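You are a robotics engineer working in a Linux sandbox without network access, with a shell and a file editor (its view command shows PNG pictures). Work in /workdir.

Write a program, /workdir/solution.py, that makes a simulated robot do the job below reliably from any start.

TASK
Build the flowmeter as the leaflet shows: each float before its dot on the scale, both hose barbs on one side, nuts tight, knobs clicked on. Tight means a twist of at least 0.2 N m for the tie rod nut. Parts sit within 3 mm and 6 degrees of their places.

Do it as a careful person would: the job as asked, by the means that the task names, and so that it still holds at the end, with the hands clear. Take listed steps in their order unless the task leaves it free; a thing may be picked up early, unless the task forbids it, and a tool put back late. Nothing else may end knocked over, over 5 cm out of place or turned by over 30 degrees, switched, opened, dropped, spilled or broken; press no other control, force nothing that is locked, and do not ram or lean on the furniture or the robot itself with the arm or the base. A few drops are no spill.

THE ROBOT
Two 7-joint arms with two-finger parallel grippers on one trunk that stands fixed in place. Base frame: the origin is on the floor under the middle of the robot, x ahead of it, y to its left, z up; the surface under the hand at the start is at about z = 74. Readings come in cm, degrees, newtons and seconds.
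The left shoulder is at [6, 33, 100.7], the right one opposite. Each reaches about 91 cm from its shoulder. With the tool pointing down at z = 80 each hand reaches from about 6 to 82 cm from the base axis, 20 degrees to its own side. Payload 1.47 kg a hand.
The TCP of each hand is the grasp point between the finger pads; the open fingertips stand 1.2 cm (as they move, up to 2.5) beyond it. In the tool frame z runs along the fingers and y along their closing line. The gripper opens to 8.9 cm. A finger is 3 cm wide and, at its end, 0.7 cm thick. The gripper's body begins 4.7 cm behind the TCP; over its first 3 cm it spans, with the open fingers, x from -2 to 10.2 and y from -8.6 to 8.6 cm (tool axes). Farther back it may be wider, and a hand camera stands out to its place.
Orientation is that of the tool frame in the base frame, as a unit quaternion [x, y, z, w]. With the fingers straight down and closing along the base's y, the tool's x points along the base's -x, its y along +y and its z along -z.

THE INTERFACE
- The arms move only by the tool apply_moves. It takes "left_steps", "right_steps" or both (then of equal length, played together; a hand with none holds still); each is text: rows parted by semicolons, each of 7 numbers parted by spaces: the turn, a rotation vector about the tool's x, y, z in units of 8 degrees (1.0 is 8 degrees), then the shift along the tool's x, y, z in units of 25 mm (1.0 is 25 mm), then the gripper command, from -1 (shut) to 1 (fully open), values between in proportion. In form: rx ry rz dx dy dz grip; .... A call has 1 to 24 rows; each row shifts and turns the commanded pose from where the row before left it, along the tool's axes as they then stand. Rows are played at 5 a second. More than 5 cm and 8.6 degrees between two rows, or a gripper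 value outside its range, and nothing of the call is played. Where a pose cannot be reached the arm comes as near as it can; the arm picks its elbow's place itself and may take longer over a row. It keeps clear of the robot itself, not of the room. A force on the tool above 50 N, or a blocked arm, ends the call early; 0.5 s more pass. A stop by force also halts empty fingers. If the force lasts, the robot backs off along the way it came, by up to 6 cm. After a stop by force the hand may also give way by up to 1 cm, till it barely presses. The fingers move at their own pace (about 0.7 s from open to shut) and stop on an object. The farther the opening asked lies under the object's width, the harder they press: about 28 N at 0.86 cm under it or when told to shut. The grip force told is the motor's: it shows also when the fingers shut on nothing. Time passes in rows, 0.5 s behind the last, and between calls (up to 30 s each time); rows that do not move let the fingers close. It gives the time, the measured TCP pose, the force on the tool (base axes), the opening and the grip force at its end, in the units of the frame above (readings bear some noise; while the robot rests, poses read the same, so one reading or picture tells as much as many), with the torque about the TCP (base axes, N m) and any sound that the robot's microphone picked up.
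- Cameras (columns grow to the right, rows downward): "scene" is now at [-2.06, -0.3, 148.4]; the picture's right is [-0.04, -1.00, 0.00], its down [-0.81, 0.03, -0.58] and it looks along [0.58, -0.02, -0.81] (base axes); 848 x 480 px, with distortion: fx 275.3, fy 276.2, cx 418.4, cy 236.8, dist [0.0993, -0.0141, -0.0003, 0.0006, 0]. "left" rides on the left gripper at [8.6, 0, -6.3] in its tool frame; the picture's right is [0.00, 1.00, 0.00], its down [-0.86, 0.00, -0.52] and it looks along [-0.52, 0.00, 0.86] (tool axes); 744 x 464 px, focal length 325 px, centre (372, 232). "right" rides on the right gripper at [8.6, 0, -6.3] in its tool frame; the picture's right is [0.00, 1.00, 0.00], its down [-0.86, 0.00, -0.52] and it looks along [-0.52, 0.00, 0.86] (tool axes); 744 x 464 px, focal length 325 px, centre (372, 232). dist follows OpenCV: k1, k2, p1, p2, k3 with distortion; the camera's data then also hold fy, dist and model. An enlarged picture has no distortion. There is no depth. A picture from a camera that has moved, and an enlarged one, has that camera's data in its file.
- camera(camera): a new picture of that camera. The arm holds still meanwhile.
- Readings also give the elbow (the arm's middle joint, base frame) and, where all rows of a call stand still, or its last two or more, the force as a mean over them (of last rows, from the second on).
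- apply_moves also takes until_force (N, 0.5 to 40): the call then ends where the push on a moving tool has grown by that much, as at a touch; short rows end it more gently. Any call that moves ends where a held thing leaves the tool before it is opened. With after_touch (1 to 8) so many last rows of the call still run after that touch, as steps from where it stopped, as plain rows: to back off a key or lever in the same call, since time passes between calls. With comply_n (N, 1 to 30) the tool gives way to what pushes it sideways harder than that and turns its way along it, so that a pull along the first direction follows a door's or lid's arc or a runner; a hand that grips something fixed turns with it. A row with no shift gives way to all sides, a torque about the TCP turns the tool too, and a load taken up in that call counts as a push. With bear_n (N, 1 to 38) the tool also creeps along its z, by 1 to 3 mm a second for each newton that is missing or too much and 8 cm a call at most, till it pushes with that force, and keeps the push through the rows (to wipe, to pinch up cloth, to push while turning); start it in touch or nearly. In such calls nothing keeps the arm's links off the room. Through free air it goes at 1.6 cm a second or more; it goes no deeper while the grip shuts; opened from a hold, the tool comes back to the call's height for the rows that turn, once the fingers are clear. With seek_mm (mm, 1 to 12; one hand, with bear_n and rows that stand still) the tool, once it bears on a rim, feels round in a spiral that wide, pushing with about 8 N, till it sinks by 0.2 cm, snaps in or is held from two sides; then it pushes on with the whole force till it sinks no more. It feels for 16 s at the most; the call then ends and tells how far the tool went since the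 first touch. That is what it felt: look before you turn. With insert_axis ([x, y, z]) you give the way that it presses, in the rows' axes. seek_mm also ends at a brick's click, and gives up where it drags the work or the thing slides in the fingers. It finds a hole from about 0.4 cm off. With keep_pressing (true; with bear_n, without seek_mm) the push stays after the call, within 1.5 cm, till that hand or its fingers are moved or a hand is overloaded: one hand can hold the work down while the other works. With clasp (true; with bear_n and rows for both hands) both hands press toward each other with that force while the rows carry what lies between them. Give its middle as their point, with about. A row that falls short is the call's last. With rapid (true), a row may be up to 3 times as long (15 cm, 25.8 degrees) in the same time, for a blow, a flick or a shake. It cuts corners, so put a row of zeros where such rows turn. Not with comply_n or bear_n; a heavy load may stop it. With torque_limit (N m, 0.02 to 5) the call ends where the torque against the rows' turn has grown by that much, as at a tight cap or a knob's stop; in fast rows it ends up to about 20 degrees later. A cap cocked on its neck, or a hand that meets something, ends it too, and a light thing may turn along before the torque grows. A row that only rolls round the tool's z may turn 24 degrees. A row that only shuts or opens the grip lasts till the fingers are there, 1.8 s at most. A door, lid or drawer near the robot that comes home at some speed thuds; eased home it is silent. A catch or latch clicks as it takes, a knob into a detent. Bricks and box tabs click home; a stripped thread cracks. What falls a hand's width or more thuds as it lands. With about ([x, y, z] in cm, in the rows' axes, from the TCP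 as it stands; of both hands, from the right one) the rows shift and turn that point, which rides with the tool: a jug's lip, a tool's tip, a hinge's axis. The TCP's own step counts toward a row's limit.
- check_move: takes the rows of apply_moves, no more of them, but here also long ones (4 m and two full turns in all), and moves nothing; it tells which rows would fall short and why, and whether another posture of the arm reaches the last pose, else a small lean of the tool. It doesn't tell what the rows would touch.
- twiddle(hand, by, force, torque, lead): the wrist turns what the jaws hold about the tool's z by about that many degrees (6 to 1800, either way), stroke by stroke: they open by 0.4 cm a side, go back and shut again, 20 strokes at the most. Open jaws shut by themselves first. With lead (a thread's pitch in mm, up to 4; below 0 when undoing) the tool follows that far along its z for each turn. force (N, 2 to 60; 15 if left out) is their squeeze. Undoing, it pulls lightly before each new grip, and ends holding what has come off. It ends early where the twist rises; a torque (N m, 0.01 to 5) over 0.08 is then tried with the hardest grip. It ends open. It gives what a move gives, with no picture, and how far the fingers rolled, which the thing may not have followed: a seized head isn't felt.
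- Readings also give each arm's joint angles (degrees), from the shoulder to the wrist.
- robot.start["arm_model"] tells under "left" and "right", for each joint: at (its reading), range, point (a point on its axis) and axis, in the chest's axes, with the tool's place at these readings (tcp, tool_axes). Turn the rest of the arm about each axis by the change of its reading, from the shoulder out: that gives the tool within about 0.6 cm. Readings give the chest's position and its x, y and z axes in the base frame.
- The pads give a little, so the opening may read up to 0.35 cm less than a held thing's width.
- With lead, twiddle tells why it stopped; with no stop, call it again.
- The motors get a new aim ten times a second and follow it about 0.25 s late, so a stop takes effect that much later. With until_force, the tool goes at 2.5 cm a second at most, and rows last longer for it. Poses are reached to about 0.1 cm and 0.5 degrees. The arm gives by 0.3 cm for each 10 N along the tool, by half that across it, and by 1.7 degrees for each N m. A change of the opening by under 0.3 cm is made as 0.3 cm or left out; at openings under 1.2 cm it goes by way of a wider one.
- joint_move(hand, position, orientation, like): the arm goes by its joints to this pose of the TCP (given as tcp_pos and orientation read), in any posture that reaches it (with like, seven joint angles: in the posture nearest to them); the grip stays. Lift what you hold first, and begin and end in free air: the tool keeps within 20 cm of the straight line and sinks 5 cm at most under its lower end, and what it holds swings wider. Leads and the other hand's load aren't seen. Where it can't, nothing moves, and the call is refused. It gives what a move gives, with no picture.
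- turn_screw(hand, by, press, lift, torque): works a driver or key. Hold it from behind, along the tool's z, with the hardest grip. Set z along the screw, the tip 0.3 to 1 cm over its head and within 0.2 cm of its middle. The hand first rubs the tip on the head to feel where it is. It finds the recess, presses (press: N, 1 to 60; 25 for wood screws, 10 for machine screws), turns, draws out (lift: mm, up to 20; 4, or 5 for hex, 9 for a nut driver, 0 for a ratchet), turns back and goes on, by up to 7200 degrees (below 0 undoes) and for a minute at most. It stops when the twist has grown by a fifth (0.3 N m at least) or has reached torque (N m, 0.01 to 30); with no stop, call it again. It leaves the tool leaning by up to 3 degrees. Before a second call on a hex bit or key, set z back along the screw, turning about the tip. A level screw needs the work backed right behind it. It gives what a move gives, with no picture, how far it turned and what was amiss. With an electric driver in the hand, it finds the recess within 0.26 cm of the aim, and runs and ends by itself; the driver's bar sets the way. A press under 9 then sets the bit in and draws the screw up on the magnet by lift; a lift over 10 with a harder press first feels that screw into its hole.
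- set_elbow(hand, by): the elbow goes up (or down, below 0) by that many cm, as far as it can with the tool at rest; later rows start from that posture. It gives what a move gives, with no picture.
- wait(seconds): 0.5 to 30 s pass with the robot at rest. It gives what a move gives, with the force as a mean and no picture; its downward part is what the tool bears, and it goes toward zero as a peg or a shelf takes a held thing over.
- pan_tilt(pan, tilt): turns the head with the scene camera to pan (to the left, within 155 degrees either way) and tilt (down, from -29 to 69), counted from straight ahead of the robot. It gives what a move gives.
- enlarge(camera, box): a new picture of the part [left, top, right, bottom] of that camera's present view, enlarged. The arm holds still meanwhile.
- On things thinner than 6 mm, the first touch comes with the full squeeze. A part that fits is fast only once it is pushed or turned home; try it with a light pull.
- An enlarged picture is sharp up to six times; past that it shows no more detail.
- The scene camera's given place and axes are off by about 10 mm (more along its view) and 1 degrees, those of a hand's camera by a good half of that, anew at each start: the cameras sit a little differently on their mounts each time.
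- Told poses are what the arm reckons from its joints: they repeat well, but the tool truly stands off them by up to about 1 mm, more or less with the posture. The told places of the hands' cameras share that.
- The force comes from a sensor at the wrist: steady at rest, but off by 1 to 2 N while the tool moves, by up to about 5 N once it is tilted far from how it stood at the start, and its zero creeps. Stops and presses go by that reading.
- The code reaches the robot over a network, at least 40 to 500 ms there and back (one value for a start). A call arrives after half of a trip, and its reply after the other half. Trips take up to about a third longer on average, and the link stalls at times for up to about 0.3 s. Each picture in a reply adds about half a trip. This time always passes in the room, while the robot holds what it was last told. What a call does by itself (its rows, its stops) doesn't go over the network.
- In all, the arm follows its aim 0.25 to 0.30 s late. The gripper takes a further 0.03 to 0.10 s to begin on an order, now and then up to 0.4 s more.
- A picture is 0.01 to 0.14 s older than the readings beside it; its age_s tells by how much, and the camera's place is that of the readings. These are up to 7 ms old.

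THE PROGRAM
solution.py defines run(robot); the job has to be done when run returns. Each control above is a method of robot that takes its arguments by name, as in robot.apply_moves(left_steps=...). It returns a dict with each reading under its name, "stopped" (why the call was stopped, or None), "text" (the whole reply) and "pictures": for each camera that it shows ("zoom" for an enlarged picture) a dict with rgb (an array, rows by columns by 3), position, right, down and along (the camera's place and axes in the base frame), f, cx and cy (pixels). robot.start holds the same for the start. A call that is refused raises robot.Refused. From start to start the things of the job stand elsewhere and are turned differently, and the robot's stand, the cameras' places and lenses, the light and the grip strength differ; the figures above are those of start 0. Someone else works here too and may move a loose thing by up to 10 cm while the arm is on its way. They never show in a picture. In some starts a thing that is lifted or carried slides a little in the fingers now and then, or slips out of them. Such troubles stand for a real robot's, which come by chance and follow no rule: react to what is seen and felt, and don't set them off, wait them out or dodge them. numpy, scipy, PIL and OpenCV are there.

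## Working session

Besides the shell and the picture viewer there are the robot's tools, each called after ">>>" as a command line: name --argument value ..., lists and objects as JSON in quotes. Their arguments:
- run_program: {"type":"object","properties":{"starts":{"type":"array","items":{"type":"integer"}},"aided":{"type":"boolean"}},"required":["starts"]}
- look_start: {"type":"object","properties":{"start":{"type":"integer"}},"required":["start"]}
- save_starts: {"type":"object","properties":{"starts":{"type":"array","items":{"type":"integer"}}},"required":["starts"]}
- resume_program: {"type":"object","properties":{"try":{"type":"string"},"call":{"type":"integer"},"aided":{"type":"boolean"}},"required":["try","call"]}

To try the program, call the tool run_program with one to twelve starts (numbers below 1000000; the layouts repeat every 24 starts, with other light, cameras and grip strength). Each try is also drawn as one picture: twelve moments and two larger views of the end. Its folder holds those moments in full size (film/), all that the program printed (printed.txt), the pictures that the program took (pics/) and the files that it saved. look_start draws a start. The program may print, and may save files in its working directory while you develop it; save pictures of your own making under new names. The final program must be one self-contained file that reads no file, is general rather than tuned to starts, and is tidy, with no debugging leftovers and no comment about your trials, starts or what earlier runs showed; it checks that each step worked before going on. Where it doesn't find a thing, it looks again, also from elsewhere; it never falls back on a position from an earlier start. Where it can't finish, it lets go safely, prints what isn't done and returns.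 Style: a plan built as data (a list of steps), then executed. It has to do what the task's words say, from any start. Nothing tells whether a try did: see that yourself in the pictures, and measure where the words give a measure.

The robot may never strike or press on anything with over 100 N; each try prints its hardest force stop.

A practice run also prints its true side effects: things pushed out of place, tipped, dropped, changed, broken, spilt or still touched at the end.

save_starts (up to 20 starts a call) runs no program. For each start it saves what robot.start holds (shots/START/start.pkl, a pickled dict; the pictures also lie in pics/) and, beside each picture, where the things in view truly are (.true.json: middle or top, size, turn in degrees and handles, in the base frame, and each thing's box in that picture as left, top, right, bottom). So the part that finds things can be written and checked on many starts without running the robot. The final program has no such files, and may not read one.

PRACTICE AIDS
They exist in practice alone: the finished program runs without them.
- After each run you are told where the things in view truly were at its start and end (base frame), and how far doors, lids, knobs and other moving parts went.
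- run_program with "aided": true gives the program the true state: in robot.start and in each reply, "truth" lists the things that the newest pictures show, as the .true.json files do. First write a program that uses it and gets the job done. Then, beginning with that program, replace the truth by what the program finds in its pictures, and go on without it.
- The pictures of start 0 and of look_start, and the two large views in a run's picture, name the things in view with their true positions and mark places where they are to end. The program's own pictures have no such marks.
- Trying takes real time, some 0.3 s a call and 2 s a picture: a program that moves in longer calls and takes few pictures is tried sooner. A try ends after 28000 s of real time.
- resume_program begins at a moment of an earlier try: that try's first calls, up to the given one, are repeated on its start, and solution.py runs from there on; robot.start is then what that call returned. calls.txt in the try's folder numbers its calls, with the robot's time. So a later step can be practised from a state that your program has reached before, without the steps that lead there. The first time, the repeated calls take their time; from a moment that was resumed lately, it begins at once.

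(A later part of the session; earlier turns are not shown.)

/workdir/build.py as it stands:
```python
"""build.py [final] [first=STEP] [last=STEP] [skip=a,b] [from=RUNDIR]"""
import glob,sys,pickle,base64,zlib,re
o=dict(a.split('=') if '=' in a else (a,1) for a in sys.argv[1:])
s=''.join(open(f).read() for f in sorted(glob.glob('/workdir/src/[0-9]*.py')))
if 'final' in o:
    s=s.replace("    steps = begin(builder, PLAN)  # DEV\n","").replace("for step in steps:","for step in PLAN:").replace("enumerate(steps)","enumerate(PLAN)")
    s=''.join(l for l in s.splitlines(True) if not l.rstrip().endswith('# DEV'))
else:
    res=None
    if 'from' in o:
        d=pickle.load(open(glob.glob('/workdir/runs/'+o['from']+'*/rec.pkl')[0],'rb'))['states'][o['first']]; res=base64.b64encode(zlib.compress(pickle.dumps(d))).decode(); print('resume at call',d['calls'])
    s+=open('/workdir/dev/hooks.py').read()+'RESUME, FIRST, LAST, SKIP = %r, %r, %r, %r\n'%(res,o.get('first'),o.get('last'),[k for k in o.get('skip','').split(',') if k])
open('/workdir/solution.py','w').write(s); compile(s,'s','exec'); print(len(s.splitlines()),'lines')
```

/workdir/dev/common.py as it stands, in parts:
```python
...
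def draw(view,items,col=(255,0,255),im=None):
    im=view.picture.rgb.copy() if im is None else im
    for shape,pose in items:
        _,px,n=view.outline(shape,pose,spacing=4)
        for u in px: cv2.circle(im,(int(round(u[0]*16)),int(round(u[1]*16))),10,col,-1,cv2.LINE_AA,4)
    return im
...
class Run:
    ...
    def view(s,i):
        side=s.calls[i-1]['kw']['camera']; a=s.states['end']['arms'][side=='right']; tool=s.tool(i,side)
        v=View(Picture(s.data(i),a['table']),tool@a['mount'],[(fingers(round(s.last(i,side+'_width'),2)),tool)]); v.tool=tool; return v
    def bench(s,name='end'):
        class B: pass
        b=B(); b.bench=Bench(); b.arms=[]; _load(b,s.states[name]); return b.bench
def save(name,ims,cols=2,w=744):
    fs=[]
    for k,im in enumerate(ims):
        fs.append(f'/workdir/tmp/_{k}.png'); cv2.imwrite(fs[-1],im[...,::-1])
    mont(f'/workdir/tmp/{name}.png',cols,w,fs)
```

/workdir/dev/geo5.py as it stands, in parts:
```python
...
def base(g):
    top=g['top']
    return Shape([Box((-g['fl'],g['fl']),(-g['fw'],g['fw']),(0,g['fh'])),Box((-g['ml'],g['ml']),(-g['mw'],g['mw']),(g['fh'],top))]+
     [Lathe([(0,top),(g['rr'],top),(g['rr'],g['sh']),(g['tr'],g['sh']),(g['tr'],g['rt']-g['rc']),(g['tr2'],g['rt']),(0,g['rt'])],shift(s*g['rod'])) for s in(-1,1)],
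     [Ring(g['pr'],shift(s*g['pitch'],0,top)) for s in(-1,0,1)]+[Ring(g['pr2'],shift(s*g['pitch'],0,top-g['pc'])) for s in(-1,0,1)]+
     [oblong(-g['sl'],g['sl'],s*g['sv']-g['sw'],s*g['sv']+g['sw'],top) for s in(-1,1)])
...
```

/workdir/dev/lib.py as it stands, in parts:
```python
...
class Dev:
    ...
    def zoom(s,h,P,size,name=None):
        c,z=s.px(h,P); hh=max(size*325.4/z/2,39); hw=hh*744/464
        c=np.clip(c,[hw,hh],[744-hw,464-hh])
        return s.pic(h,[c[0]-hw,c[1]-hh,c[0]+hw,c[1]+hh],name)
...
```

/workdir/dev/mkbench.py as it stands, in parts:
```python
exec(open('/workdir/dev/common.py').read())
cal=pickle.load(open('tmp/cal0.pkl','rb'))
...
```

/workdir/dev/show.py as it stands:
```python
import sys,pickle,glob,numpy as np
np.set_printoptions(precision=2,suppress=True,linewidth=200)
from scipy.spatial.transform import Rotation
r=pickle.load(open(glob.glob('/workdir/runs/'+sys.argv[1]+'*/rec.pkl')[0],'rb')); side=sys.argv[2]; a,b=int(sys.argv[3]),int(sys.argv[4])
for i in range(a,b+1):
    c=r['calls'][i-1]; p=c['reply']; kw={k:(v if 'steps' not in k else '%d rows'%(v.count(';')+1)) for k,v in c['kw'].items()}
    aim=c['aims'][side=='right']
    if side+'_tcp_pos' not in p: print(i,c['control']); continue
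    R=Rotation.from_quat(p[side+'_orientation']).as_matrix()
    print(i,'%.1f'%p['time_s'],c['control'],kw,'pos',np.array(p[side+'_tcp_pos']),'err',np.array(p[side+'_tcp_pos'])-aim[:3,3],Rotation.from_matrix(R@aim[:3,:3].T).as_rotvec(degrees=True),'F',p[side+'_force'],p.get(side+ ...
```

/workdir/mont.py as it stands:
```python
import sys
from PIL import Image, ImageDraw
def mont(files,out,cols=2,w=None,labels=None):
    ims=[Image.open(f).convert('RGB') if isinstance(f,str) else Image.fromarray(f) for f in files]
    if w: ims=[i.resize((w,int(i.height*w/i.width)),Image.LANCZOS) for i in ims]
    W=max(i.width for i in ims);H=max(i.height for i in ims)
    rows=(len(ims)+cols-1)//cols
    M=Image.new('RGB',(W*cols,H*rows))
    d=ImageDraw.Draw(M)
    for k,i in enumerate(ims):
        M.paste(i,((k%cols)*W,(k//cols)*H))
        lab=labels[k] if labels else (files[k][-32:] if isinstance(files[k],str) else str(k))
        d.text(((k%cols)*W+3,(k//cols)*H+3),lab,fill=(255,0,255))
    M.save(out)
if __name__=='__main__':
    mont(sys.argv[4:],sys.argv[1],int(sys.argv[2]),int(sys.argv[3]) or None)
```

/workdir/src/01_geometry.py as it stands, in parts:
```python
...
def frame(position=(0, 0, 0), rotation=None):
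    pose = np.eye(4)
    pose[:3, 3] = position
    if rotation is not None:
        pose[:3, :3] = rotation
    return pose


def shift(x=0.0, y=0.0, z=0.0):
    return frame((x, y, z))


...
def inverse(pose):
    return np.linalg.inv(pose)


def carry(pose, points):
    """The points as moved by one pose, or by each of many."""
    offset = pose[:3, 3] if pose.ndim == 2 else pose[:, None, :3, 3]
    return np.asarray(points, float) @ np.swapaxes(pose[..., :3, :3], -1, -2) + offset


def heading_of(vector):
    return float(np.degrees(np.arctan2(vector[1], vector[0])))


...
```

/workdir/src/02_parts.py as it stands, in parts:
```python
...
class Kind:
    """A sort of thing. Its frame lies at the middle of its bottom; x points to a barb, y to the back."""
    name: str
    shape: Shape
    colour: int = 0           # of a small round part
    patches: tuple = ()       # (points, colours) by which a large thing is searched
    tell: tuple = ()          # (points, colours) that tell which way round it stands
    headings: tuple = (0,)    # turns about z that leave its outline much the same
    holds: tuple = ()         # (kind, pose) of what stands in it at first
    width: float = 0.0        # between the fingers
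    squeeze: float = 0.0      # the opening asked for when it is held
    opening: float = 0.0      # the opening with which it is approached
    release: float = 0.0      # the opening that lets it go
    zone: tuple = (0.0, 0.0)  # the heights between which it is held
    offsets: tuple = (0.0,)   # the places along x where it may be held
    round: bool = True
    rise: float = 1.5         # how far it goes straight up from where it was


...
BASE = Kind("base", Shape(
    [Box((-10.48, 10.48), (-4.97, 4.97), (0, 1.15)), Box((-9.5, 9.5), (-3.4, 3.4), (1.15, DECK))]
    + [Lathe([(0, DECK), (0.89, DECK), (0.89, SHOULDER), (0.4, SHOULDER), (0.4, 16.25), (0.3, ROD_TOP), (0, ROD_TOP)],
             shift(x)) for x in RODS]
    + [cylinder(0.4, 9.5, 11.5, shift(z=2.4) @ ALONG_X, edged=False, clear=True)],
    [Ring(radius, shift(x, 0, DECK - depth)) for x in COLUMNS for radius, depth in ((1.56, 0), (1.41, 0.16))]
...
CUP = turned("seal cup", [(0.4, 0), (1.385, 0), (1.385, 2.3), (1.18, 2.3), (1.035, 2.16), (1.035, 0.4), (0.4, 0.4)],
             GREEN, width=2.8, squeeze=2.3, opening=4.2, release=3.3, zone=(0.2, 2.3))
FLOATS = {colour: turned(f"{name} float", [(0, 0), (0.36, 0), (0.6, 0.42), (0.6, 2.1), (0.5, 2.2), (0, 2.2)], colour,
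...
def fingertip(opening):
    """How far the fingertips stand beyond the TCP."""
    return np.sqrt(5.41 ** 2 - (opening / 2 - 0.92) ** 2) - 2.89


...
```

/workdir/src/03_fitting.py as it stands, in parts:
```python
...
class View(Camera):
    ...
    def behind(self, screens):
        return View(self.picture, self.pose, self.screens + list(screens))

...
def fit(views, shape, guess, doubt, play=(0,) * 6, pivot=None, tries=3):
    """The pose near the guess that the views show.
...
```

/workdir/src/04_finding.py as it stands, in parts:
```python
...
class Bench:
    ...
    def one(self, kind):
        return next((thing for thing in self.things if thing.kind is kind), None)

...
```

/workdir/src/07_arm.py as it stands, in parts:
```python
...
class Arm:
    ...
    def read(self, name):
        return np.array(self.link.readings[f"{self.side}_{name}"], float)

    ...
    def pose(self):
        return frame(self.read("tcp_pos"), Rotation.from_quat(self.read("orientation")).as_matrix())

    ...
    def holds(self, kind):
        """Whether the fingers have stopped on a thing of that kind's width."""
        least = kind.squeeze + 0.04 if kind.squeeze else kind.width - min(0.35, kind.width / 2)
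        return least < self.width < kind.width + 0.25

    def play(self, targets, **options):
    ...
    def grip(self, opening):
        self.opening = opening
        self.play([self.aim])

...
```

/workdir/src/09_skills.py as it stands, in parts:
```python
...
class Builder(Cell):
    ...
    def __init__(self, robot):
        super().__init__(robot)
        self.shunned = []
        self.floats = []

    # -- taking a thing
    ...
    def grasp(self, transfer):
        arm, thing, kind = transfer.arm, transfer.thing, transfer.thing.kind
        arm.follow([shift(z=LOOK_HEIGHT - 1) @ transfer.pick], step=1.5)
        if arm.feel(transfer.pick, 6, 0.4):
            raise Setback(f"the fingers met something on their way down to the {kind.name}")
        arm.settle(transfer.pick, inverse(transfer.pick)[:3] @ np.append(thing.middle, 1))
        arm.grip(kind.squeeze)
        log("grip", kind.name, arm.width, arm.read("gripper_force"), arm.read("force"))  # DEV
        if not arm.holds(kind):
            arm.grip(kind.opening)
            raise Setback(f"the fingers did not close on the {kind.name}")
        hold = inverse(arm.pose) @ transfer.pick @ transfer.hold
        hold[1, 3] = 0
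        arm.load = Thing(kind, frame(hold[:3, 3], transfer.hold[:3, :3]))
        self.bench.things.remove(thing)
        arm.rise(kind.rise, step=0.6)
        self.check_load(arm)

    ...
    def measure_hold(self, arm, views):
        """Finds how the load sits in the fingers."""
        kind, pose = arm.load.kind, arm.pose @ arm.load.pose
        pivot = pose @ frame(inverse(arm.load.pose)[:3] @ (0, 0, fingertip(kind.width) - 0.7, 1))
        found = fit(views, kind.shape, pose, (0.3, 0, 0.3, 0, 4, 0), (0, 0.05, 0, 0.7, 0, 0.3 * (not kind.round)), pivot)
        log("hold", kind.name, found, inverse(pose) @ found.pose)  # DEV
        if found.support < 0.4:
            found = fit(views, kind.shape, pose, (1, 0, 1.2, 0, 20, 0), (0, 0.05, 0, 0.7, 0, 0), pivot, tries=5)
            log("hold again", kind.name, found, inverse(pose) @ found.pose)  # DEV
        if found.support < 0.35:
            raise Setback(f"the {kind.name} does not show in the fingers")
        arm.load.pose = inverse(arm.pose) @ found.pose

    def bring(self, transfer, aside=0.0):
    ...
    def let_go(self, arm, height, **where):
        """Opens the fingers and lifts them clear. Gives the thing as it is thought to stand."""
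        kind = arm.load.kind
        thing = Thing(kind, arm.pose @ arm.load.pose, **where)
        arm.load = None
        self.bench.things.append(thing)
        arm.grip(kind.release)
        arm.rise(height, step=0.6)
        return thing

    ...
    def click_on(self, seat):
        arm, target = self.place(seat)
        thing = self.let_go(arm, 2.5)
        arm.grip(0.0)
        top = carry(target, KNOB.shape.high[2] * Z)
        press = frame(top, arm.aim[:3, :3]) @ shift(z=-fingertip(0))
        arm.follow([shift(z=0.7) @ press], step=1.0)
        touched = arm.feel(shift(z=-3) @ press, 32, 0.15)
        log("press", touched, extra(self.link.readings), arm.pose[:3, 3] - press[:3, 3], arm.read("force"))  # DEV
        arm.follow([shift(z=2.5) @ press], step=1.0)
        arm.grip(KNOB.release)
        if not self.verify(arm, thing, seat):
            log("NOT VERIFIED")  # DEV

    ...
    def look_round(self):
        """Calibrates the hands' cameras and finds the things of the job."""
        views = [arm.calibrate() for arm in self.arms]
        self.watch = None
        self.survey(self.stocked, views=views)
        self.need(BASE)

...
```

View /workdir/tmp/m.png

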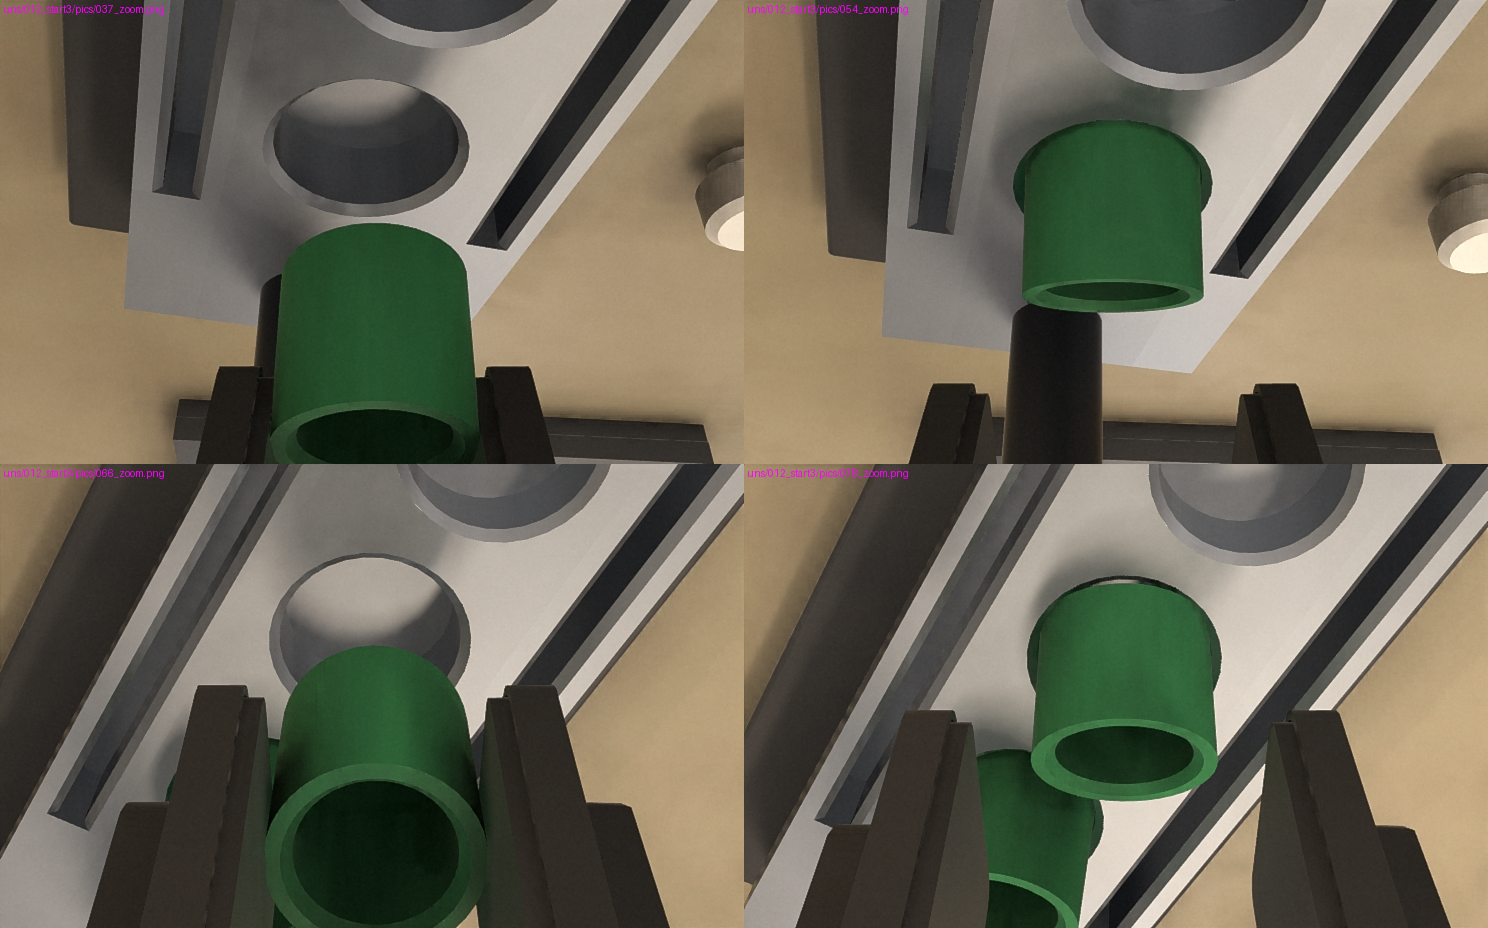

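```bash
cd /workdir/dev; python - <<'EOF'
s=open('common.py').read()
s=s[:s.index('def save(')]+"def save(name,ims,cols=2,w=744): mont([np.ascontiguousarray(i) for i in ims],f'/workdir/tmp/{name}.png',cols,w)\n"
open('common.py','w').write(s)
EOF
cat > a1.py <<'EOF'
from common import *
r=Run('012'); b=r.bench(); base=b.one(BASE); print(base.pose[:3,3],heading_of(base.pose[:3,0]))
ims=[]
for i,x in((41,-3.8),(60,0)):
    v=r.view(i); fb=fit([v.behind([(CUP.shape,base.pose@shift(xx,0,3)) for xx in(-3.8,0)])],BASE.shape,base.pose,(.3,.3,0,0,0,0)); print('base',fb.support,(inverse(base.pose)@fb.pose)[:3,3])
    g=fb.pose@shift(x,0,3.05); f=fit([v.behind([(BASE.shape,fb.pose)])],CUP.shape,g,(.3,.3,0,0,0,0),(0,0,.02,6,6,0),pivot=g)
    print(f.support,f.pose[:3,3]-g[:3,3],f.pose[:3,2],carry(f.pose,1.15*Z)); ims.append(draw(v,[(CUP.shape,f.pose)],im=draw(v,[(BASE.shape,fb.pose)],(255,255,0))))
ims+=[cv2.imread(f)[...,::-1] for f in sorted(glob.glob('../runs/009*/pics/*zoom.png'))[:2]]
save('m',ims)
EOF
python a1.py
```

```text
[53.779  1.839 74.084] -89.75446483822668
base 0.9894970040840124 [-0.002 -0.038  0.   ]
0.4490171371351557 [ 0.068 -0.322 -0.002] [-0.044  0.014  0.999] [53.732  5.354 78.256]
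base 0.9583292174951401 [ 0.071 -0.094  0.   ]
0.43378535837123844 [-0.141  0.226 -0.001] [-0.015  0.025  1.   ] [53.517  2.043 78.283]
```

View /workdir/tmp/m.png

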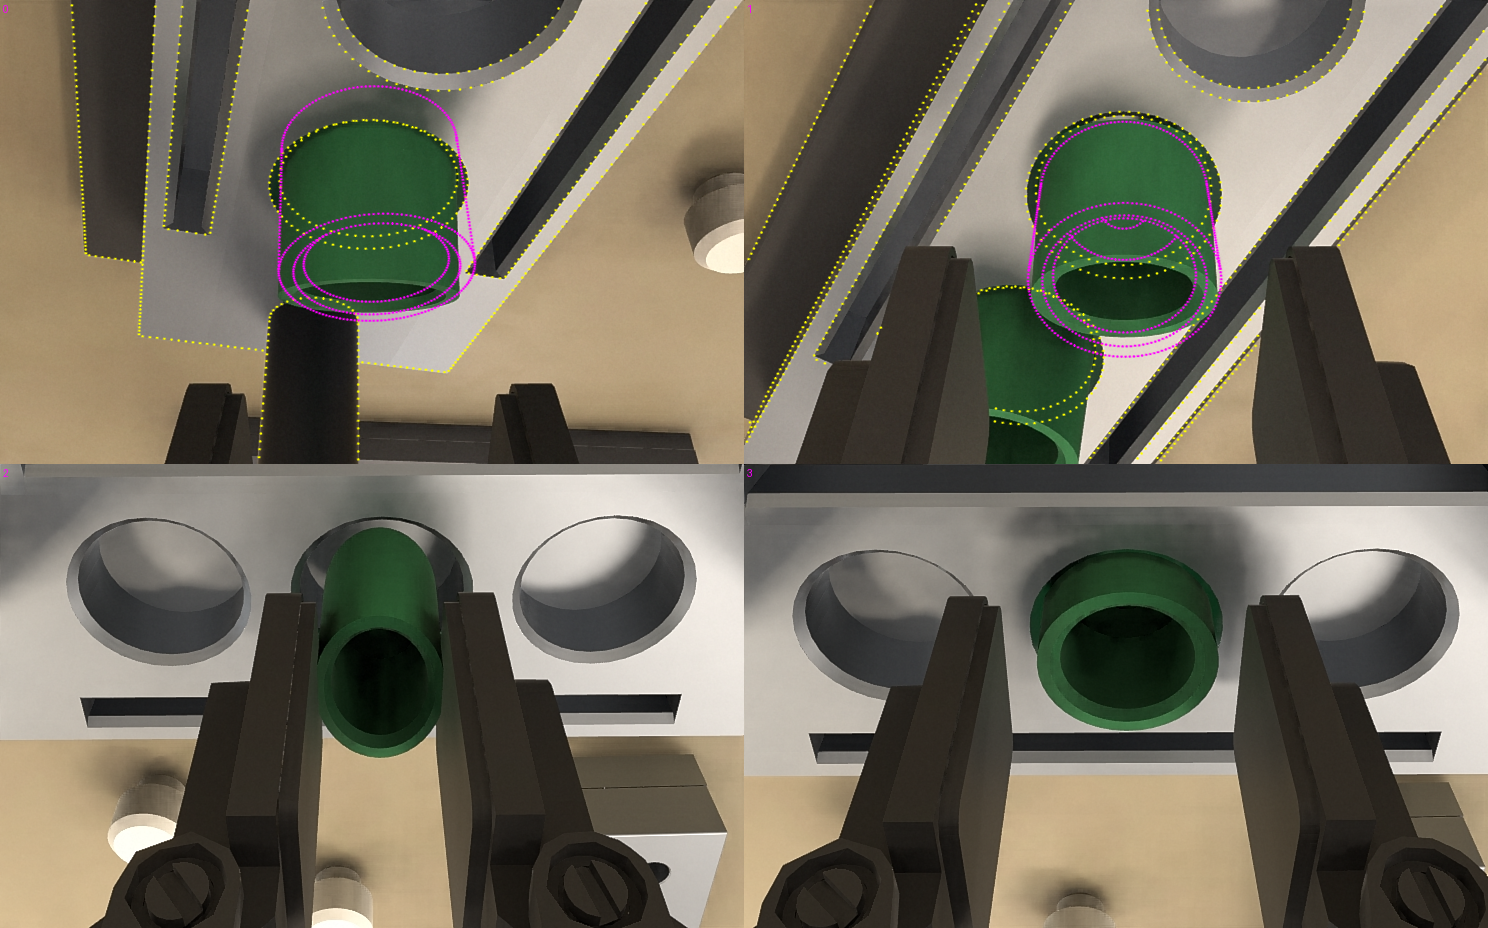

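```bash
cd /workdir; python - <<'EOF'
import re
def sub(f,a,b,n=1):
    s=open(f).read(); assert s.count(a)>=1,(f,a); open(f,'w').write(s.replace(a,b) if n==0 else s.replace(a,b,n))
sub('src/02_parts.py',"    squeeze: float = 0.0      # the opening asked for when it is held\n","")
sub('src/02_parts.py',"width=2.8, squeeze=2.3, opening=4.2","width=1.9, opening=4.2")
sub('src/07_arm.py',"""        least = kind.squeeze + 0.04 if kind.squeeze else kind.width - min(0.35, kind.width / 2)
        return least < self.width < kind.width + 0.25
""","""        return kind.width - min(0.35, kind.width / 2) < self.width < kind.width + 0.25
""")
sub('src/09_skills.py',"arm.grip(kind.squeeze)","arm.grip(0.0)")
sub('src/09_skills.py',"""        kind, pose = arm.load.kind, arm.pose @ arm.load.pose
        pivot = pose @ frame(inverse(arm.load.pose)[:3] @ (0, 0, fingertip(kind.width) - 0.7, 1))
""","""        kind = arm.load.kind
        squash = np.diag([1, arm.width / (2 * CUP.shape.high[1]) if kind is CUP else 1, 1, 1])
        pose = arm.pose @ arm.load.pose @ squash
        pivot = frame(carry(arm.pose, (fingertip(kind.width) - 0.7) * Z), (arm.pose @ arm.load.pose)[:3, :3])
""")
sub('src/09_skills.py',"arm.load.pose = inverse(arm.pose) @ found.pose\n","arm.load.pose = inverse(arm.pose) @ found.pose @ inverse(squash)\n")
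sub('src/07_arm.py',"< 0.04:","< 0.055:")
sub('src/09_skills.py',"        self.floats = []\n","        self.floats, self.watch = [], None\n")
sub('src/09_skills.py',"        self.watch = None\n        self.survey","        self.survey")
EOF
cat > dev/ed.py <<'EOF'
def sub(f,a,b,n=1):
    f='/workdir/src/'+[x for x in __import__('os').listdir('/workdir/src') if x.startswith(f)][0] if len(f)==2 else f
    s=open(f).read(); assert s.count(a)>=1,(f,a); assert n==0 or s.count(a)==1,('many',f,a); open(f,'w').write(s.replace(a,b))
EOF
python build.py
```

```text
1871 lines
```

>>> run_program --starts '[3,1,5,6]'

```text
start 3: the program ran to its end; ended at 1462 s after 564 calls; force stops 0; side effects: none; picture: runs/013_start3/film.png
truly, at the start (base frame, cm): flowmeter base middle [53.6, 1.3, 82.2], turned -90.0 degrees; seal cup middle [25.0, 11.7, 75.1], turned -153.0 degrees; flow tube middle [49.9, 38.9, 80.7], turned -81.0 degrees; blue float middle [36.0, 12.1, 75.1], turned 35.0 degrees; float stop middle [40.8, 3.0, 74.9], turned 118.0 degrees; seal cup middle [73.9, -17.9, 75.1], turned -105.0 degrees; flow tube middle [50.9, 32.4, 80.7], turned -81.0 degrees; red float middle [25.3, 17.9, 75.1], turned -150.0 degrees; float stop middle [44.7, 7.6, 74.9], turned -24.0 degrees; seal cup middle [40.4, -36.7, 75.1], turned -82.0 degrees; flow tube middle [51.9, 26.0, 80.7], turned -81.0 degrees; gold float middle [31.0, 10.4, 75.1], turned -89.0 degrees; float stop middle [30.8, 14.5, 74.9], turned -33.0 degrees; scale plate middle [55.8, -21.2, 79.9], turned -84.0 degrees; tube guard middle [50.2, -21.8, 79.9], turned -84.0 degrees; valve block middle [35.3, -5.1, 75.9], turned -178.0 degrees
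truly, at the end (base frame, cm): flowmeter base middle [53.6, 1.3, 82.2], turned -90.0 degrees; seal cup middle [53.6, 5.7, 77.3], turned 29.0 degrees; flow tube middle [53.6, 1.9, 81.8], turned -135.0 degrees; blue float middle [53.7, 5.7, 80.3], turned -20.0 degrees; float stop middle [53.6, 1.9, 87.3], turned 134.0 degrees; seal cup middle [53.6, 1.9, 77.3], turned -164.0 degrees; flow tube middle [53.6, -2.0, 81.8], turned -135.0 degrees; red float middle [53.6, 2.0, 80.3], turned 163.0 degrees; float stop middle [53.6, -2.0, 87.3], turned -39.0 degrees; seal cup middle [53.6, -2.0, 77.3], turned 114.0 degrees; flow tube middle [53.6, 5.7, 81.8], turned -165.0 degrees; gold float middle [53.6, -1.9, 80.3], turned -97.0 degrees; float stop middle [53.6, 5.7, 87.3], turned -63.0 degrees; scale plate middle [56.3, 1.8, 81.5], turned -90.0 degrees; tube guard middle [50.9, 1.9, 81.5], turned -90.0 degrees; valve block middle [53.6, 0.8, 89.2], turned -90.0 degrees
pose now lies on the row's line, as far along as the tool got"]
   [508 1350s] press True ['heard: snap', "stopped in row 24 (right hand): the force on the tool changed by as much as was asked; the commanded pose now lies on the row's line, as far along as the tool got"] [ 0.1   0.02 -0.37] [-1.1  0.5  1.7]
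   [511 1354s] verify knob sup 0.86/219 [ 0.07 -0.06 -0.15] rot [0.4 1.5 0. ]
== knob 2  call 511  t 1354
   [513 1358s] examine knob sup 0.85/151 [ 39.13 -25.14  73.98] rot [0. 0. 0.]
   [513 1358s] plan right knob cost 1.1 lean 0/0 pick [ 39.13 -25.14  76.7 ] hdg 45/75 hold [0.   0.   2.72] to [53.7   1.77 93.17]
   [517 1366s] grip knob 1.96 28.3 [-0.4  0.9 -0.1]
   [521 1372s] hold knob sup 0.96/295 [ 0.27  0.01 -0.24] rot [-0.   0.1  0. ]
   [521 1372s] refit base sup 0.87/1198 [-0.05 -0.07  0.15] rot [-0.1  0.1  0.1]
   [526 1384s] insert from [-0.01  0.01  0.9 ] [-0.23  0.93 -0.16]
   [527 1386s]   felt True [0.03 0.06 0.23] [-0.07 -0.63  0.76] [ 9. -4.  1.]
   [533 1400s] press False [] [ 0.67 -0.26 -0.73] [-1.9 -9.  28.5]
   [536 1404s] verify knob sup 0.30/227 [ 0.01 -0.01  0.56] rot [0.1 0.4 0. ]
   [536 1404s] NOT VERIFIED
== knob 3  call 536  t 1404
   [538 1408s] examine knob sup 0.84/151 [ 25.84 -11.43  73.96] rot [0. 0. 0.]
   [538 1408s] plan right knob cost 1.3 lean 0/0 pick [ 25.84 -11.43  76.73] hdg 90/75 hold [0.   0.   2.77] to [53.68 -2.   93.35]
   [544 1419s] grip knob 2.0 27.9 [-0.5  0.8  0. ]
   [548 1424s] hold knob sup 0.97/360 [ 0.25  0.02 -0.22] rot [0.4 0.2 0. ]
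   [548 1424s] refit base sup 0.80/993 [ 0.07  0.07 -0.  ] rot [-0.1  0.1  0.1]
   [554 1438s] insert from [ 0.07 -0.03  0.96] [-0.23  1.03 -0.08]
   [555 1441s]   felt True [-0.   -0.04  0.21] [-0.07 -0.63 -0.02] [3. 3. 1.]
   [560 1453s]   robot: stopped in row 24 (right hand): the force on the tool changed by as much as was asked; the commanded pose now lies on the row's line, as far along as the tool got ['heard: snap', "stopped in row 24 (right hand): the force on the tool changed by as much as was asked; the commanded pose now lies on the row's line, as far along as the tool got"]
   [560 1453s] press True ['heard: snap', "stopped in row 24 (right hand): the force on the tool changed by as much as was asked; the commanded pose now lies on the row's line, as far along as the tool got"] [ 0.07  0.01 -0.5 ] [-1.4 -0.4  1.8]
   [563 1456s] verify knob sup 0.58/221 [ 0.01 -0.01 -0.22] rot [1.  0.1 0. ]
== stand back  call 563  t 1456
END t 1462 cpu 128 calls 564

start 1: the program ran to its end; ended at 871 s after 376 calls; force stops 0; side effects: none; picture: runs/013_start1/film.png
truly, at the start (base frame, cm): flowmeter base middle [52.0, -4.1, 82.2], turned 120.0 degrees; seal cup middle [29.8, -0.3, 75.1], turned 110.0 degrees; flow tube middle [47.7, 30.5, 80.7], turned -88.0 degrees; blue float middle [30.7, 5.2, 75.1], turned 44.0 degrees; float stop middle [54.3, 38.5, 74.9], turned -81.0 degrees; seal cup middle [33.5, -19.3, 75.1], turned -90.0 degrees; flow tube middle [48.0, 24.0, 80.7], turned -88.0 degrees; red float middle [63.6, 11.3, 75.1], turned 13.0 degrees; float stop middle [63.7, 34.7, 74.9], turned -66.0 degrees; seal cup middle [43.8, -49.6, 75.1], turned -35.0 degrees; flow tube middle [48.2, 17.5, 80.7], turned -88.0 degrees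; gold float middle [41.2, 12.0, 75.1], turned 167.0 degrees; float stop middle [31.0, -6.8, 74.9], turned -148.0 degrees; scale plate middle [52.0, -26.7, 79.9], turned -78.0 degrees; tube guard middle [46.5, -27.9, 79.9], turned -78.0 degrees; valve block middle [37.4, -2.5, 75.9], turned 83.0 degrees
truly, at the end (base frame, cm): flowmeter base middle [52.0, -4.1, 82.2], turned 120.0 degrees; seal cup middle [54.2, -7.8, 77.3], turned -98.0 degrees; flow tube middle [54.2, -7.8, 81.8], turned -165.0 degrees; scale plate middle [49.9, -5.9, 81.5], turned 120.0 degrees; tube guard middle [54.6, -3.2, 81.5], turned 120.0 degrees; valve block middle [51.8, -3.6, 89.2], turned 120.0 degrees; tie rod nut middle [29.4, -27.5, 74.7], turned 100.0 degrees; tie rod nut middle [56.3, -11.5, 90.4], turned -109.0 degrees; valve knob middle [30.3, -35.1, 74.9], turned 138.0 degrees; valve knob middle [66.8, -37.6, 74.9], turned -99.0 degrees; valve knob middle [37.2, -37.4, 74.9], turned 143.0 degrees; plate holder middle [49.2, -27.3, 75.2], turned -78.0 degrees
58 -0.93 -0.81]
   [319 569s]   felt True [0.03 0.01 0.13] [-0.12  0.03  0.81] [-4. -2.  0.]
   [322 572s] verify scale plate sup 0.97/146 [-0.    0.06 -0.11] rot [-0.1 -0.1  0.1]
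== valve block  call 322  t 572
   [324 576s] refit valve block sup 0.96/470 [-0.03 -0.15  0.01] rot [ 0.  -0.1 -0.1]
   [324 576s] plan right valve block cost 0.9 lean 0/1 pick [37.33 -3.54 76.79] hdg 82/120 hold [0.   0.   2.78] to [52.3  -4.54 90.16]
   [330 585s] grip valve block 3.18 27.7 [-0.8 -0.6  0.4]
   [334 590s] hold valve block sup 0.92/896 [-0.03  0.01  0.05] rot [ 0.  -0.2  0. ]
   [334 590s] refit base sup 0.82/918 [-0.03  0.08 -0.18] rot [0.2 0.  0.1]
   [337 597s] insert from [-0.03  0.    3.54] [-0.43 -0.96 -3.51]
   [339 605s]   felt True [-0.01 -0.02  0.16] [ 0.73 -0.54  0.91] [ 0.  0. -5.]
   [342 608s] verify valve block sup 0.94/483 [0.05 0.01 0.12] rot [-0.2 -0.1 -0. ]
== nut 1  call 342  t 608
   [344 613s] examine nut sup 0.91/162 [ 65.6  -28.61  73.98] rot [0. 0. 0.]
   [344 613s] plan right nut cost 0.7 lean 0/1 pick [ 65.6  -28.61  76.84] hdg 90/120 hold [0.   0.   2.87] to [ 56.32 -11.52  93.09]
   [348 619s] grip nut 2.55 28.3 [-0.5 -0.8  0. ]
   [352 624s] hold nut sup 0.95/344 [ 0.2   0.02 -0.17] rot [0.6 0.4 0. ]
   [352 624s] refit base sup 0.90/647 [ 0.02 -0.04  0.12] rot [-0.1 -0.1 -0.4]
   [355 630s] insert from [ 0.   -0.01  0.48] [-0.52 -0.87 -0.15]
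   [356 633s]   felt True [ 0.03  0.03 -0.04] [-0.18 -0.03  0.65] [-1.  0. -1.]
   [356 633s] nut hold [-0.15  0.02  2.93]
   [357 697s] twiddle None ['fingers rolled: 1160.0', 'strokes: 7'] [ 0.22  0.13 -0.34]
   [358 757s] twiddle None ['fingers rolled: 900.0', 'strokes: 6'] [ 0.26  0.16 -0.66]
   [359 823s] twiddle None ['fingers rolled: 403.0', 'strokes: 8'] [-0.01  0.06 -0.7 ]
   [360 835s] twiddle the twist at the wrist rose to the torque asked for ['fingers rolled: 1.0', 'strokes: 2', 'stopped: the twist at the wrist rose to the torque asked for'] [-0.03  0.11 -0.69]
   [363 838s] verify nut sup 0.94/240 [ 0.05 -0.03 -0.09] rot [0.4 1.6 0. ]
== nut 2  call 363  t 838
   [368 854s] examine gold float sup 0.56/85 [ 28.54 -28.6   74.6 ] rot [-22.4  88.   22.4]
nut 2: what seemed a nut is a gold float
   [372 862s] examine gold float sup 0.59/91 [ 28.72 -28.64  74.6 ] rot [-27.2  87.   27.2]
nut 2: what seemed a nut is a gold float
   [376 871s] examine gold float sup 0.57/100 [ 28.52 -28.34  74.6 ] rot [-12.7  89.4  12.7]
nut 2: what seemed a nut is a gold float
END t 871 cpu 101 calls 376

start 5: the program ran to its end; ended at 218 s after 113 calls; force stops 0; side effects: fm tube2 is still touched; picture: runs/013_start5/film.png
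truly, at the start (base frame, cm): flowmeter base middle [48.6, 13.4, 82.2], turned -97.0 degrees; seal cup middle [29.3, -11.0, 75.1], turned -51.0 degrees; flow tube middle [52.7, 51.1, 80.7], turned -87.0 degrees; blue float middle [27.9, 26.7, 75.1], turned 4.0 degrees; float stop middle [64.4, 25.4, 74.9], turned -117.0 degrees; seal cup middle [61.7, -9.6, 75.1], turned -83.0 degrees; flow tube middle [53.0, 44.6, 80.7], turned -87.0 degrees; red float middle [38.3, 22.0, 75.1], turned -111.0 degrees; float stop middle [38.3, 27.2, 74.9], turned 45.0 degrees; seal cup middle [62.5, 3.3, 75.1], turned 151.0 degrees; flow tube middle [53.3, 38.1, 80.7], turned -87.0 degrees; gold float middle [33.4, 44.1, 75.1], turned -159.0 degrees; float stop middle [63.3, 12.8, 74.9], turned -37.0 degrees; scale plate middle [52.3, -11.0, 79.9], turned -113.0 degrees; tube guard middle [47.2, -8.8, 79.9], turned -113.0 degrees; valve block middle [31.2, 13.2, 75.9], turned -92.0 degrees
truly, at the end (base frame, cm): flowmeter base middle [48.6, 13.4, 82.2], turned -97.0 degrees; seal cup middle [48.6, 14.0, 77.3], turned -16.0 degrees; flow tube middle [49.1, 17.7, 81.9], turned -97.0 degrees; blue float middle [27.9, 26.7, 75.1], turned 4.0 degrees; float stop middle [64.4, 25.4, 74.9], turned -117.0 degrees; seal cup middle [48.1, 10.1, 77.3], turned -146.0 degrees; flow tube middle [48.1, 10.2, 85.9], turned -112.0 degrees; red float middle [38.3, 22.0, 75.1], turned -111.0 degrees; float stop middle [38.3, 27.2, 74.9], turned 45.0 degrees; seal cup middle [49.1, 17.7, 77.3], turned -127.0 degrees; flow tube middle [48.6, 14.0, 81.9], turned -112.0 degrees; gold float middle [33.4, 44.1, 75.1], turned -159.0 degrees; float stop middle [63.3, 12.8, 74.9], turned -37.0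 degrees; scale plate middle [52.3, -11.0, 79.9], turned -113.0 degrees; tube guard middle [47.2, -8.8, 79.9], turned -113.0 degrees; valve block middle [31.2, 13.2, 75.9], turned -92.0 degrees
] [-0.04  0.1   0.15] [-1.  1.  0.]
   [62 124s] verify seal cup sup 0.97/295 [ 0.  -0.  -0.1] rot [0.2 0.  0. ]
== flow tube 1  call 62  t 124
   [64 130s] refit rack sup 0.88/596 [0.1  0.22 0.07] rot [-0.1 -0.2  0.1]
   [65 130s] inspect flow tube sup 0.86/493 [ 0.03 -0.02  0.07] rot [ 0.   0.1 -0. ]
   [65 130s] plan left flow tube cost 0.8 lean 0/0 pick [52.69 50.97 85.98] hdg -87/-97 hold [ 0.    0.   10.37] to [49.12 17.71 86.99]
   [71 140s] grip flow tube 2.0 27.4 [-0.2  0.5  0.3]
   [75 147s] hold flow tube sup 0.92/573 [0.05 0.04 0.03] rot [ 0.3 -0.9 -0. ]
   [75 147s] refit base sup 0.93/1654 [ 0.01 -0.02  0.01] rot [-0.  -0.2  0.4]
   [75 147s] mouth seal cup sup 0.99/231 [0.01 0.   0.  ] rot [ 0.  0. -0.]
   [80 156s] insert from [-0.    0.04  2.24] [-0.26  0.29 -0.13]
   [81 161s]   felt True [ 0.07 -0.01  0.13] [0.06 0.11 0.33] [-6. -3.  1.]
   [84 164s] verify flow tube sup 0.90/287 [-0.02 -0.06  0.12] rot [ 0.  -0.7 -0. ]
== flow tube 2  call 84  t 164
   [86 169s] refit rack sup 0.92/556 [-0.05  0.04 -0.08] rot [ 0.1 -0.1 -0. ]
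   [87 169s] inspect flow tube sup 0.87/497 [ 0.01 -0.03  0.05] rot [-0.1  0.2 -0. ]
   [87 169s] plan left flow tube cost 0.7 lean 0/0 pick [53.34 38.06 85.95] hdg -72/-97 hold [ 0.    0.   10.37] to [48.62 13.96 87.02]
   [91 176s] grip flow tube 1.93 28.2 [-0.2  0.2  0.3]
   [95 183s] hold flow tube sup 0.93/547 [-0.03 -0.01  0.15] rot [-0.1 -1.1  0. ]
   [95 183s] refit base sup 0.92/1629 [ 0.03  0.03 -0.03] rot [-0.   0.3 -0.3]
   [95 183s] mouth seal cup sup 0.99/223 [ 0.03 -0.04 -0.  ] rot [0. 0. 0.]
   [98 190s] insert from [-0.03  0.04  2.25] [-0.17  0.46 -0.2 ]
   [99 195s]   felt True [-0.05 -0.01  0.22] [-0.13  0.04  0.6 ] [5. 1. 0.]
   [102 198s] verify flow tube sup 0.91/291 [-0.01  0.03  0.14] rot [-0.1  0.  -0. ]
== flow tube 3  call 102  t 198
   [104 203s] refit rack sup 0.91/504 [0.02 0.05 0.05] rot [ 0.1 -0.   0. ]
   [105 203s] inspect flow tube sup 0.87/493 [ 0.01 -0.02  0.07] rot [-0.1  0.3  0. ]
   [105 203s] plan left flow tube cost 0.7 lean 0/0 pick [53.06 44.54 85.99] hdg -72/-97 hold [ 0.    0.   10.37] to [48.17 10.1  87.  ]
   [109 211s] grip flow tube 1.93 27.6 [-0.3  0.4  0.5]
   [113 217s] hold flow tube sup 0.72/560 [-0.15 -0.04  0.06] rot [-0.4 -0.2  0. ]
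   [113 217s] refit base sup 0.92/1471 [0.01 0.01 0.14] rot [ 0.  -0.  -0.1]
   [113 217s] mouth seal cup sup 0.00/0 [-0.  0.  0.] rot [-0.  0.  0.]
flow tube 3: the seal cup does not show in its place
END t 217 cpu 38 calls 113

start 6: the program ran to its end; ended at 314 s after 201 calls; force stops 0; side effects: fm tube3 is still touched; picture: runs/013_start6/film.png
truly, at the start (base frame, cm): flowmeter base middle [50.9, -9.1, 82.2], turned 113.0 degrees; seal cup middle [28.5, -36.6, 75.1], turned 168.0 degrees; flow tube middle [45.3, 22.5, 80.7], turned -90.0 degrees; blue float middle [24.1, 24.3, 75.1], turned -139.0 degrees; float stop middle [30.6, -0.3, 74.9], turned -135.0 degrees; seal cup middle [47.6, -40.5, 75.1], turned -94.0 degrees; flow tube middle [45.3, 16.0, 80.7], turned -90.0 degrees; red float middle [23.1, 7.2, 75.1], turned 45.0 degrees; float stop middle [59.3, 7.6, 74.9], turned 92.0 degrees; seal cup middle [54.3, -41.9, 75.1], turned -13.0 degrees; flow tube middle [45.3, 9.5, 80.7], turned -90.0 degrees; gold float middle [56.9, 16.0, 75.1], turned 88.0 degrees; float stop middle [61.0, 31.2, 74.9], turned -32.0 degrees; scale plate middle [54.6, -29.8, 79.9], turned -82.0 degrees; tube guard middle [49.0, -30.5, 79.9], turned -82.0 degrees; valve block middle [26.9, -18.5, 75.9], turned -83.0 degrees
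truly, at the end (base frame, cm): flowmeter base middle [50.9, -9.1, 82.2], turned 113.0 degrees; seal cup middle [49.6, -6.1, 77.3], turned 129.0 degrees; flow tube middle [45.3, 22.5, 80.7], turned -90.0 degrees; blue float middle [24.1, 24.3, 75.1], turned -139.0 degrees; float stop middle [30.6, -0.3, 74.9], turned -135.0 degrees; seal cup middle [51.1, -9.5, 77.3], turned -53.0 degrees; flow tube middle [45.3, 16.0, 80.7], turned -90.0 degrees; red float middle [23.1, 7.2, 75.1], turned 45.0 degrees; float stop middle [59.3, 7.6, 74.9], turned 92.0 degrees; seal cup middle [52.6, -13.1, 77.3], turned 115.0 degrees; flow tube middle [52.7, -13.4, 83.7], turned -149.0 degrees; gold float middle [56.9, 16.0, 75.1], turned 88.0 degrees; float stop middle [61.0, 31.2, 74.9], turned -32.0 degrees; scale plate middle [54.6, -29.8, 79.9], turned -82.0 degrees; tube guard middle [49.0, -30.5, 79.9], turned -82.0 degrees; valve block middle [26.9, -18.5, 75.9], turned -83.0 degrees
 0.  ] rot [-0.  0.  0.]
   [138 237s] insert from [-0.02 -0.    2.25] [ 0.02  0.05 -0.59]
   [139 239s]   felt True [0.05 0.05 1.83] [-0.12 -0.05  1.39] [-1.  0.  0.]
   [140 240s]   wrench [-0.14 -0.11  1.53] [-2. -1. -1.]
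   [144 244s] insert from [-0.01  0.11  2.35] [ 0.01  0.05 -0.62]
   [145 246s]   felt True [-0.1   0.18  1.84] [-0.41 -0.05  0.52] [5. 2. 1.]
   [146 247s]   wrench [-0.67 -0.06  0.47] [ 2.  5. -1.]
   [151 252s] insert from [-0.04 -0.14  2.33] [ 0.03  0.12 -0.63]
   [152 254s]   felt True [-0.   -0.18  1.86] [-0.23 -0.22  1.53] [-1. -1.  1.]
   [153 255s]   wrench [-0.25 -0.17  1.52] [ 0. -2.  0.]
   [158 260s] insert from [-0.17 -0.03  2.32] [-0.01  0.04 -0.64]
   [159 262s]   felt True [-0.12 -0.04  1.78] [-0.39 -0.14  2.54] [-5.  1.  0.]
   [160 264s]   wrench [-0.25 -0.16  2.47] [-3. -1.  0.]
   [163 266s] insert from [0.21 0.   2.25] [ 0.01 -0.04 -0.56]
   [164 268s]   felt True [0.25 0.04 1.9 ] [-0.21 -0.06  1.06] [-1. -2.  0.]
   [165 270s]   wrench [-0.21  0.19  1.17] [-1. -2.  0.]
   [167 272s] insert from [-0.17  0.09  2.24] [ 0.   -0.09 -0.59]
   [168 274s]   felt True [-0.22  0.13  1.75] [-0.2   0.19  2.09] [-5.  0.  0.]
   [169 275s]   wrench [-0.2   0.22  2.11] [-5.  4.  0.]
   [172 278s] insert from [ 0.21 -0.1   2.26] [ 0.03 -0.04 -0.56]
   [173 280s]   felt True [ 0.29 -0.13  1.9 ] [-0.13 -0.06  1.26] [-2. -6.  0.]
   [174 281s]   wrench [-0.1   0.01  1.25] [-2. -4.  0.]
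   [177 284s] insert from [-0.17 -0.18  2.31] [-0.05  0.03 -0.63]
   [178 286s]   felt True [-0.11 -0.19  1.84] [-0.15 -0.23  1.43] [-2.  4.  0.]
   [179 287s]   wrench [-0.3  -0.21  1.77] [-2.  5.  0.]
   [181 290s] insert from [0.15 0.2  2.25] [-0.04 -0.03 -0.58]
   [182 292s]   felt True [0.21 0.24 1.88] [-0.06  0.03  1.18] [-1.  1.  0.]
   [183 293s]   wrench [ 0.2  -0.16  1.09] [-5. -3.  0.]
   [188 298s] insert from [-0.18  0.09  2.3 ] [ 0.06  0.   -0.67]
   [189 300s]   felt True [-0.17  0.1   1.77] [-0.46 -0.2   1.87] [2. 0. 1.]
   [190 301s]   wrench [-0.3  -0.07  1.77] [ 3. -1.  1.]
   [193 304s] insert from [ 0.23 -0.    2.29] [-0.01  0.01 -0.62]
   [194 306s]   felt True [0.26 0.04 1.85] [ 0.01 -0.31  1.32] [-1.  0.  0.]
   [195 307s]   wrench [ 0.05 -0.12  1.39] [0. 0. 0.]
   [199 311s] insert from [-0.05 -0.25  2.29] [ 0.07 -0.02 -0.6 ]
   [200 313s]   felt True [-0.05 -0.2   1.97] [-0.27  0.02  0.8 ] [-1.  2. -1.]
   [201 314s]   wrench [-0.28  0.04  0.73] [1. 2. 0.]
flow tube 1: the flow tube does not go in
END t 314 cpu 51 calls 201
```

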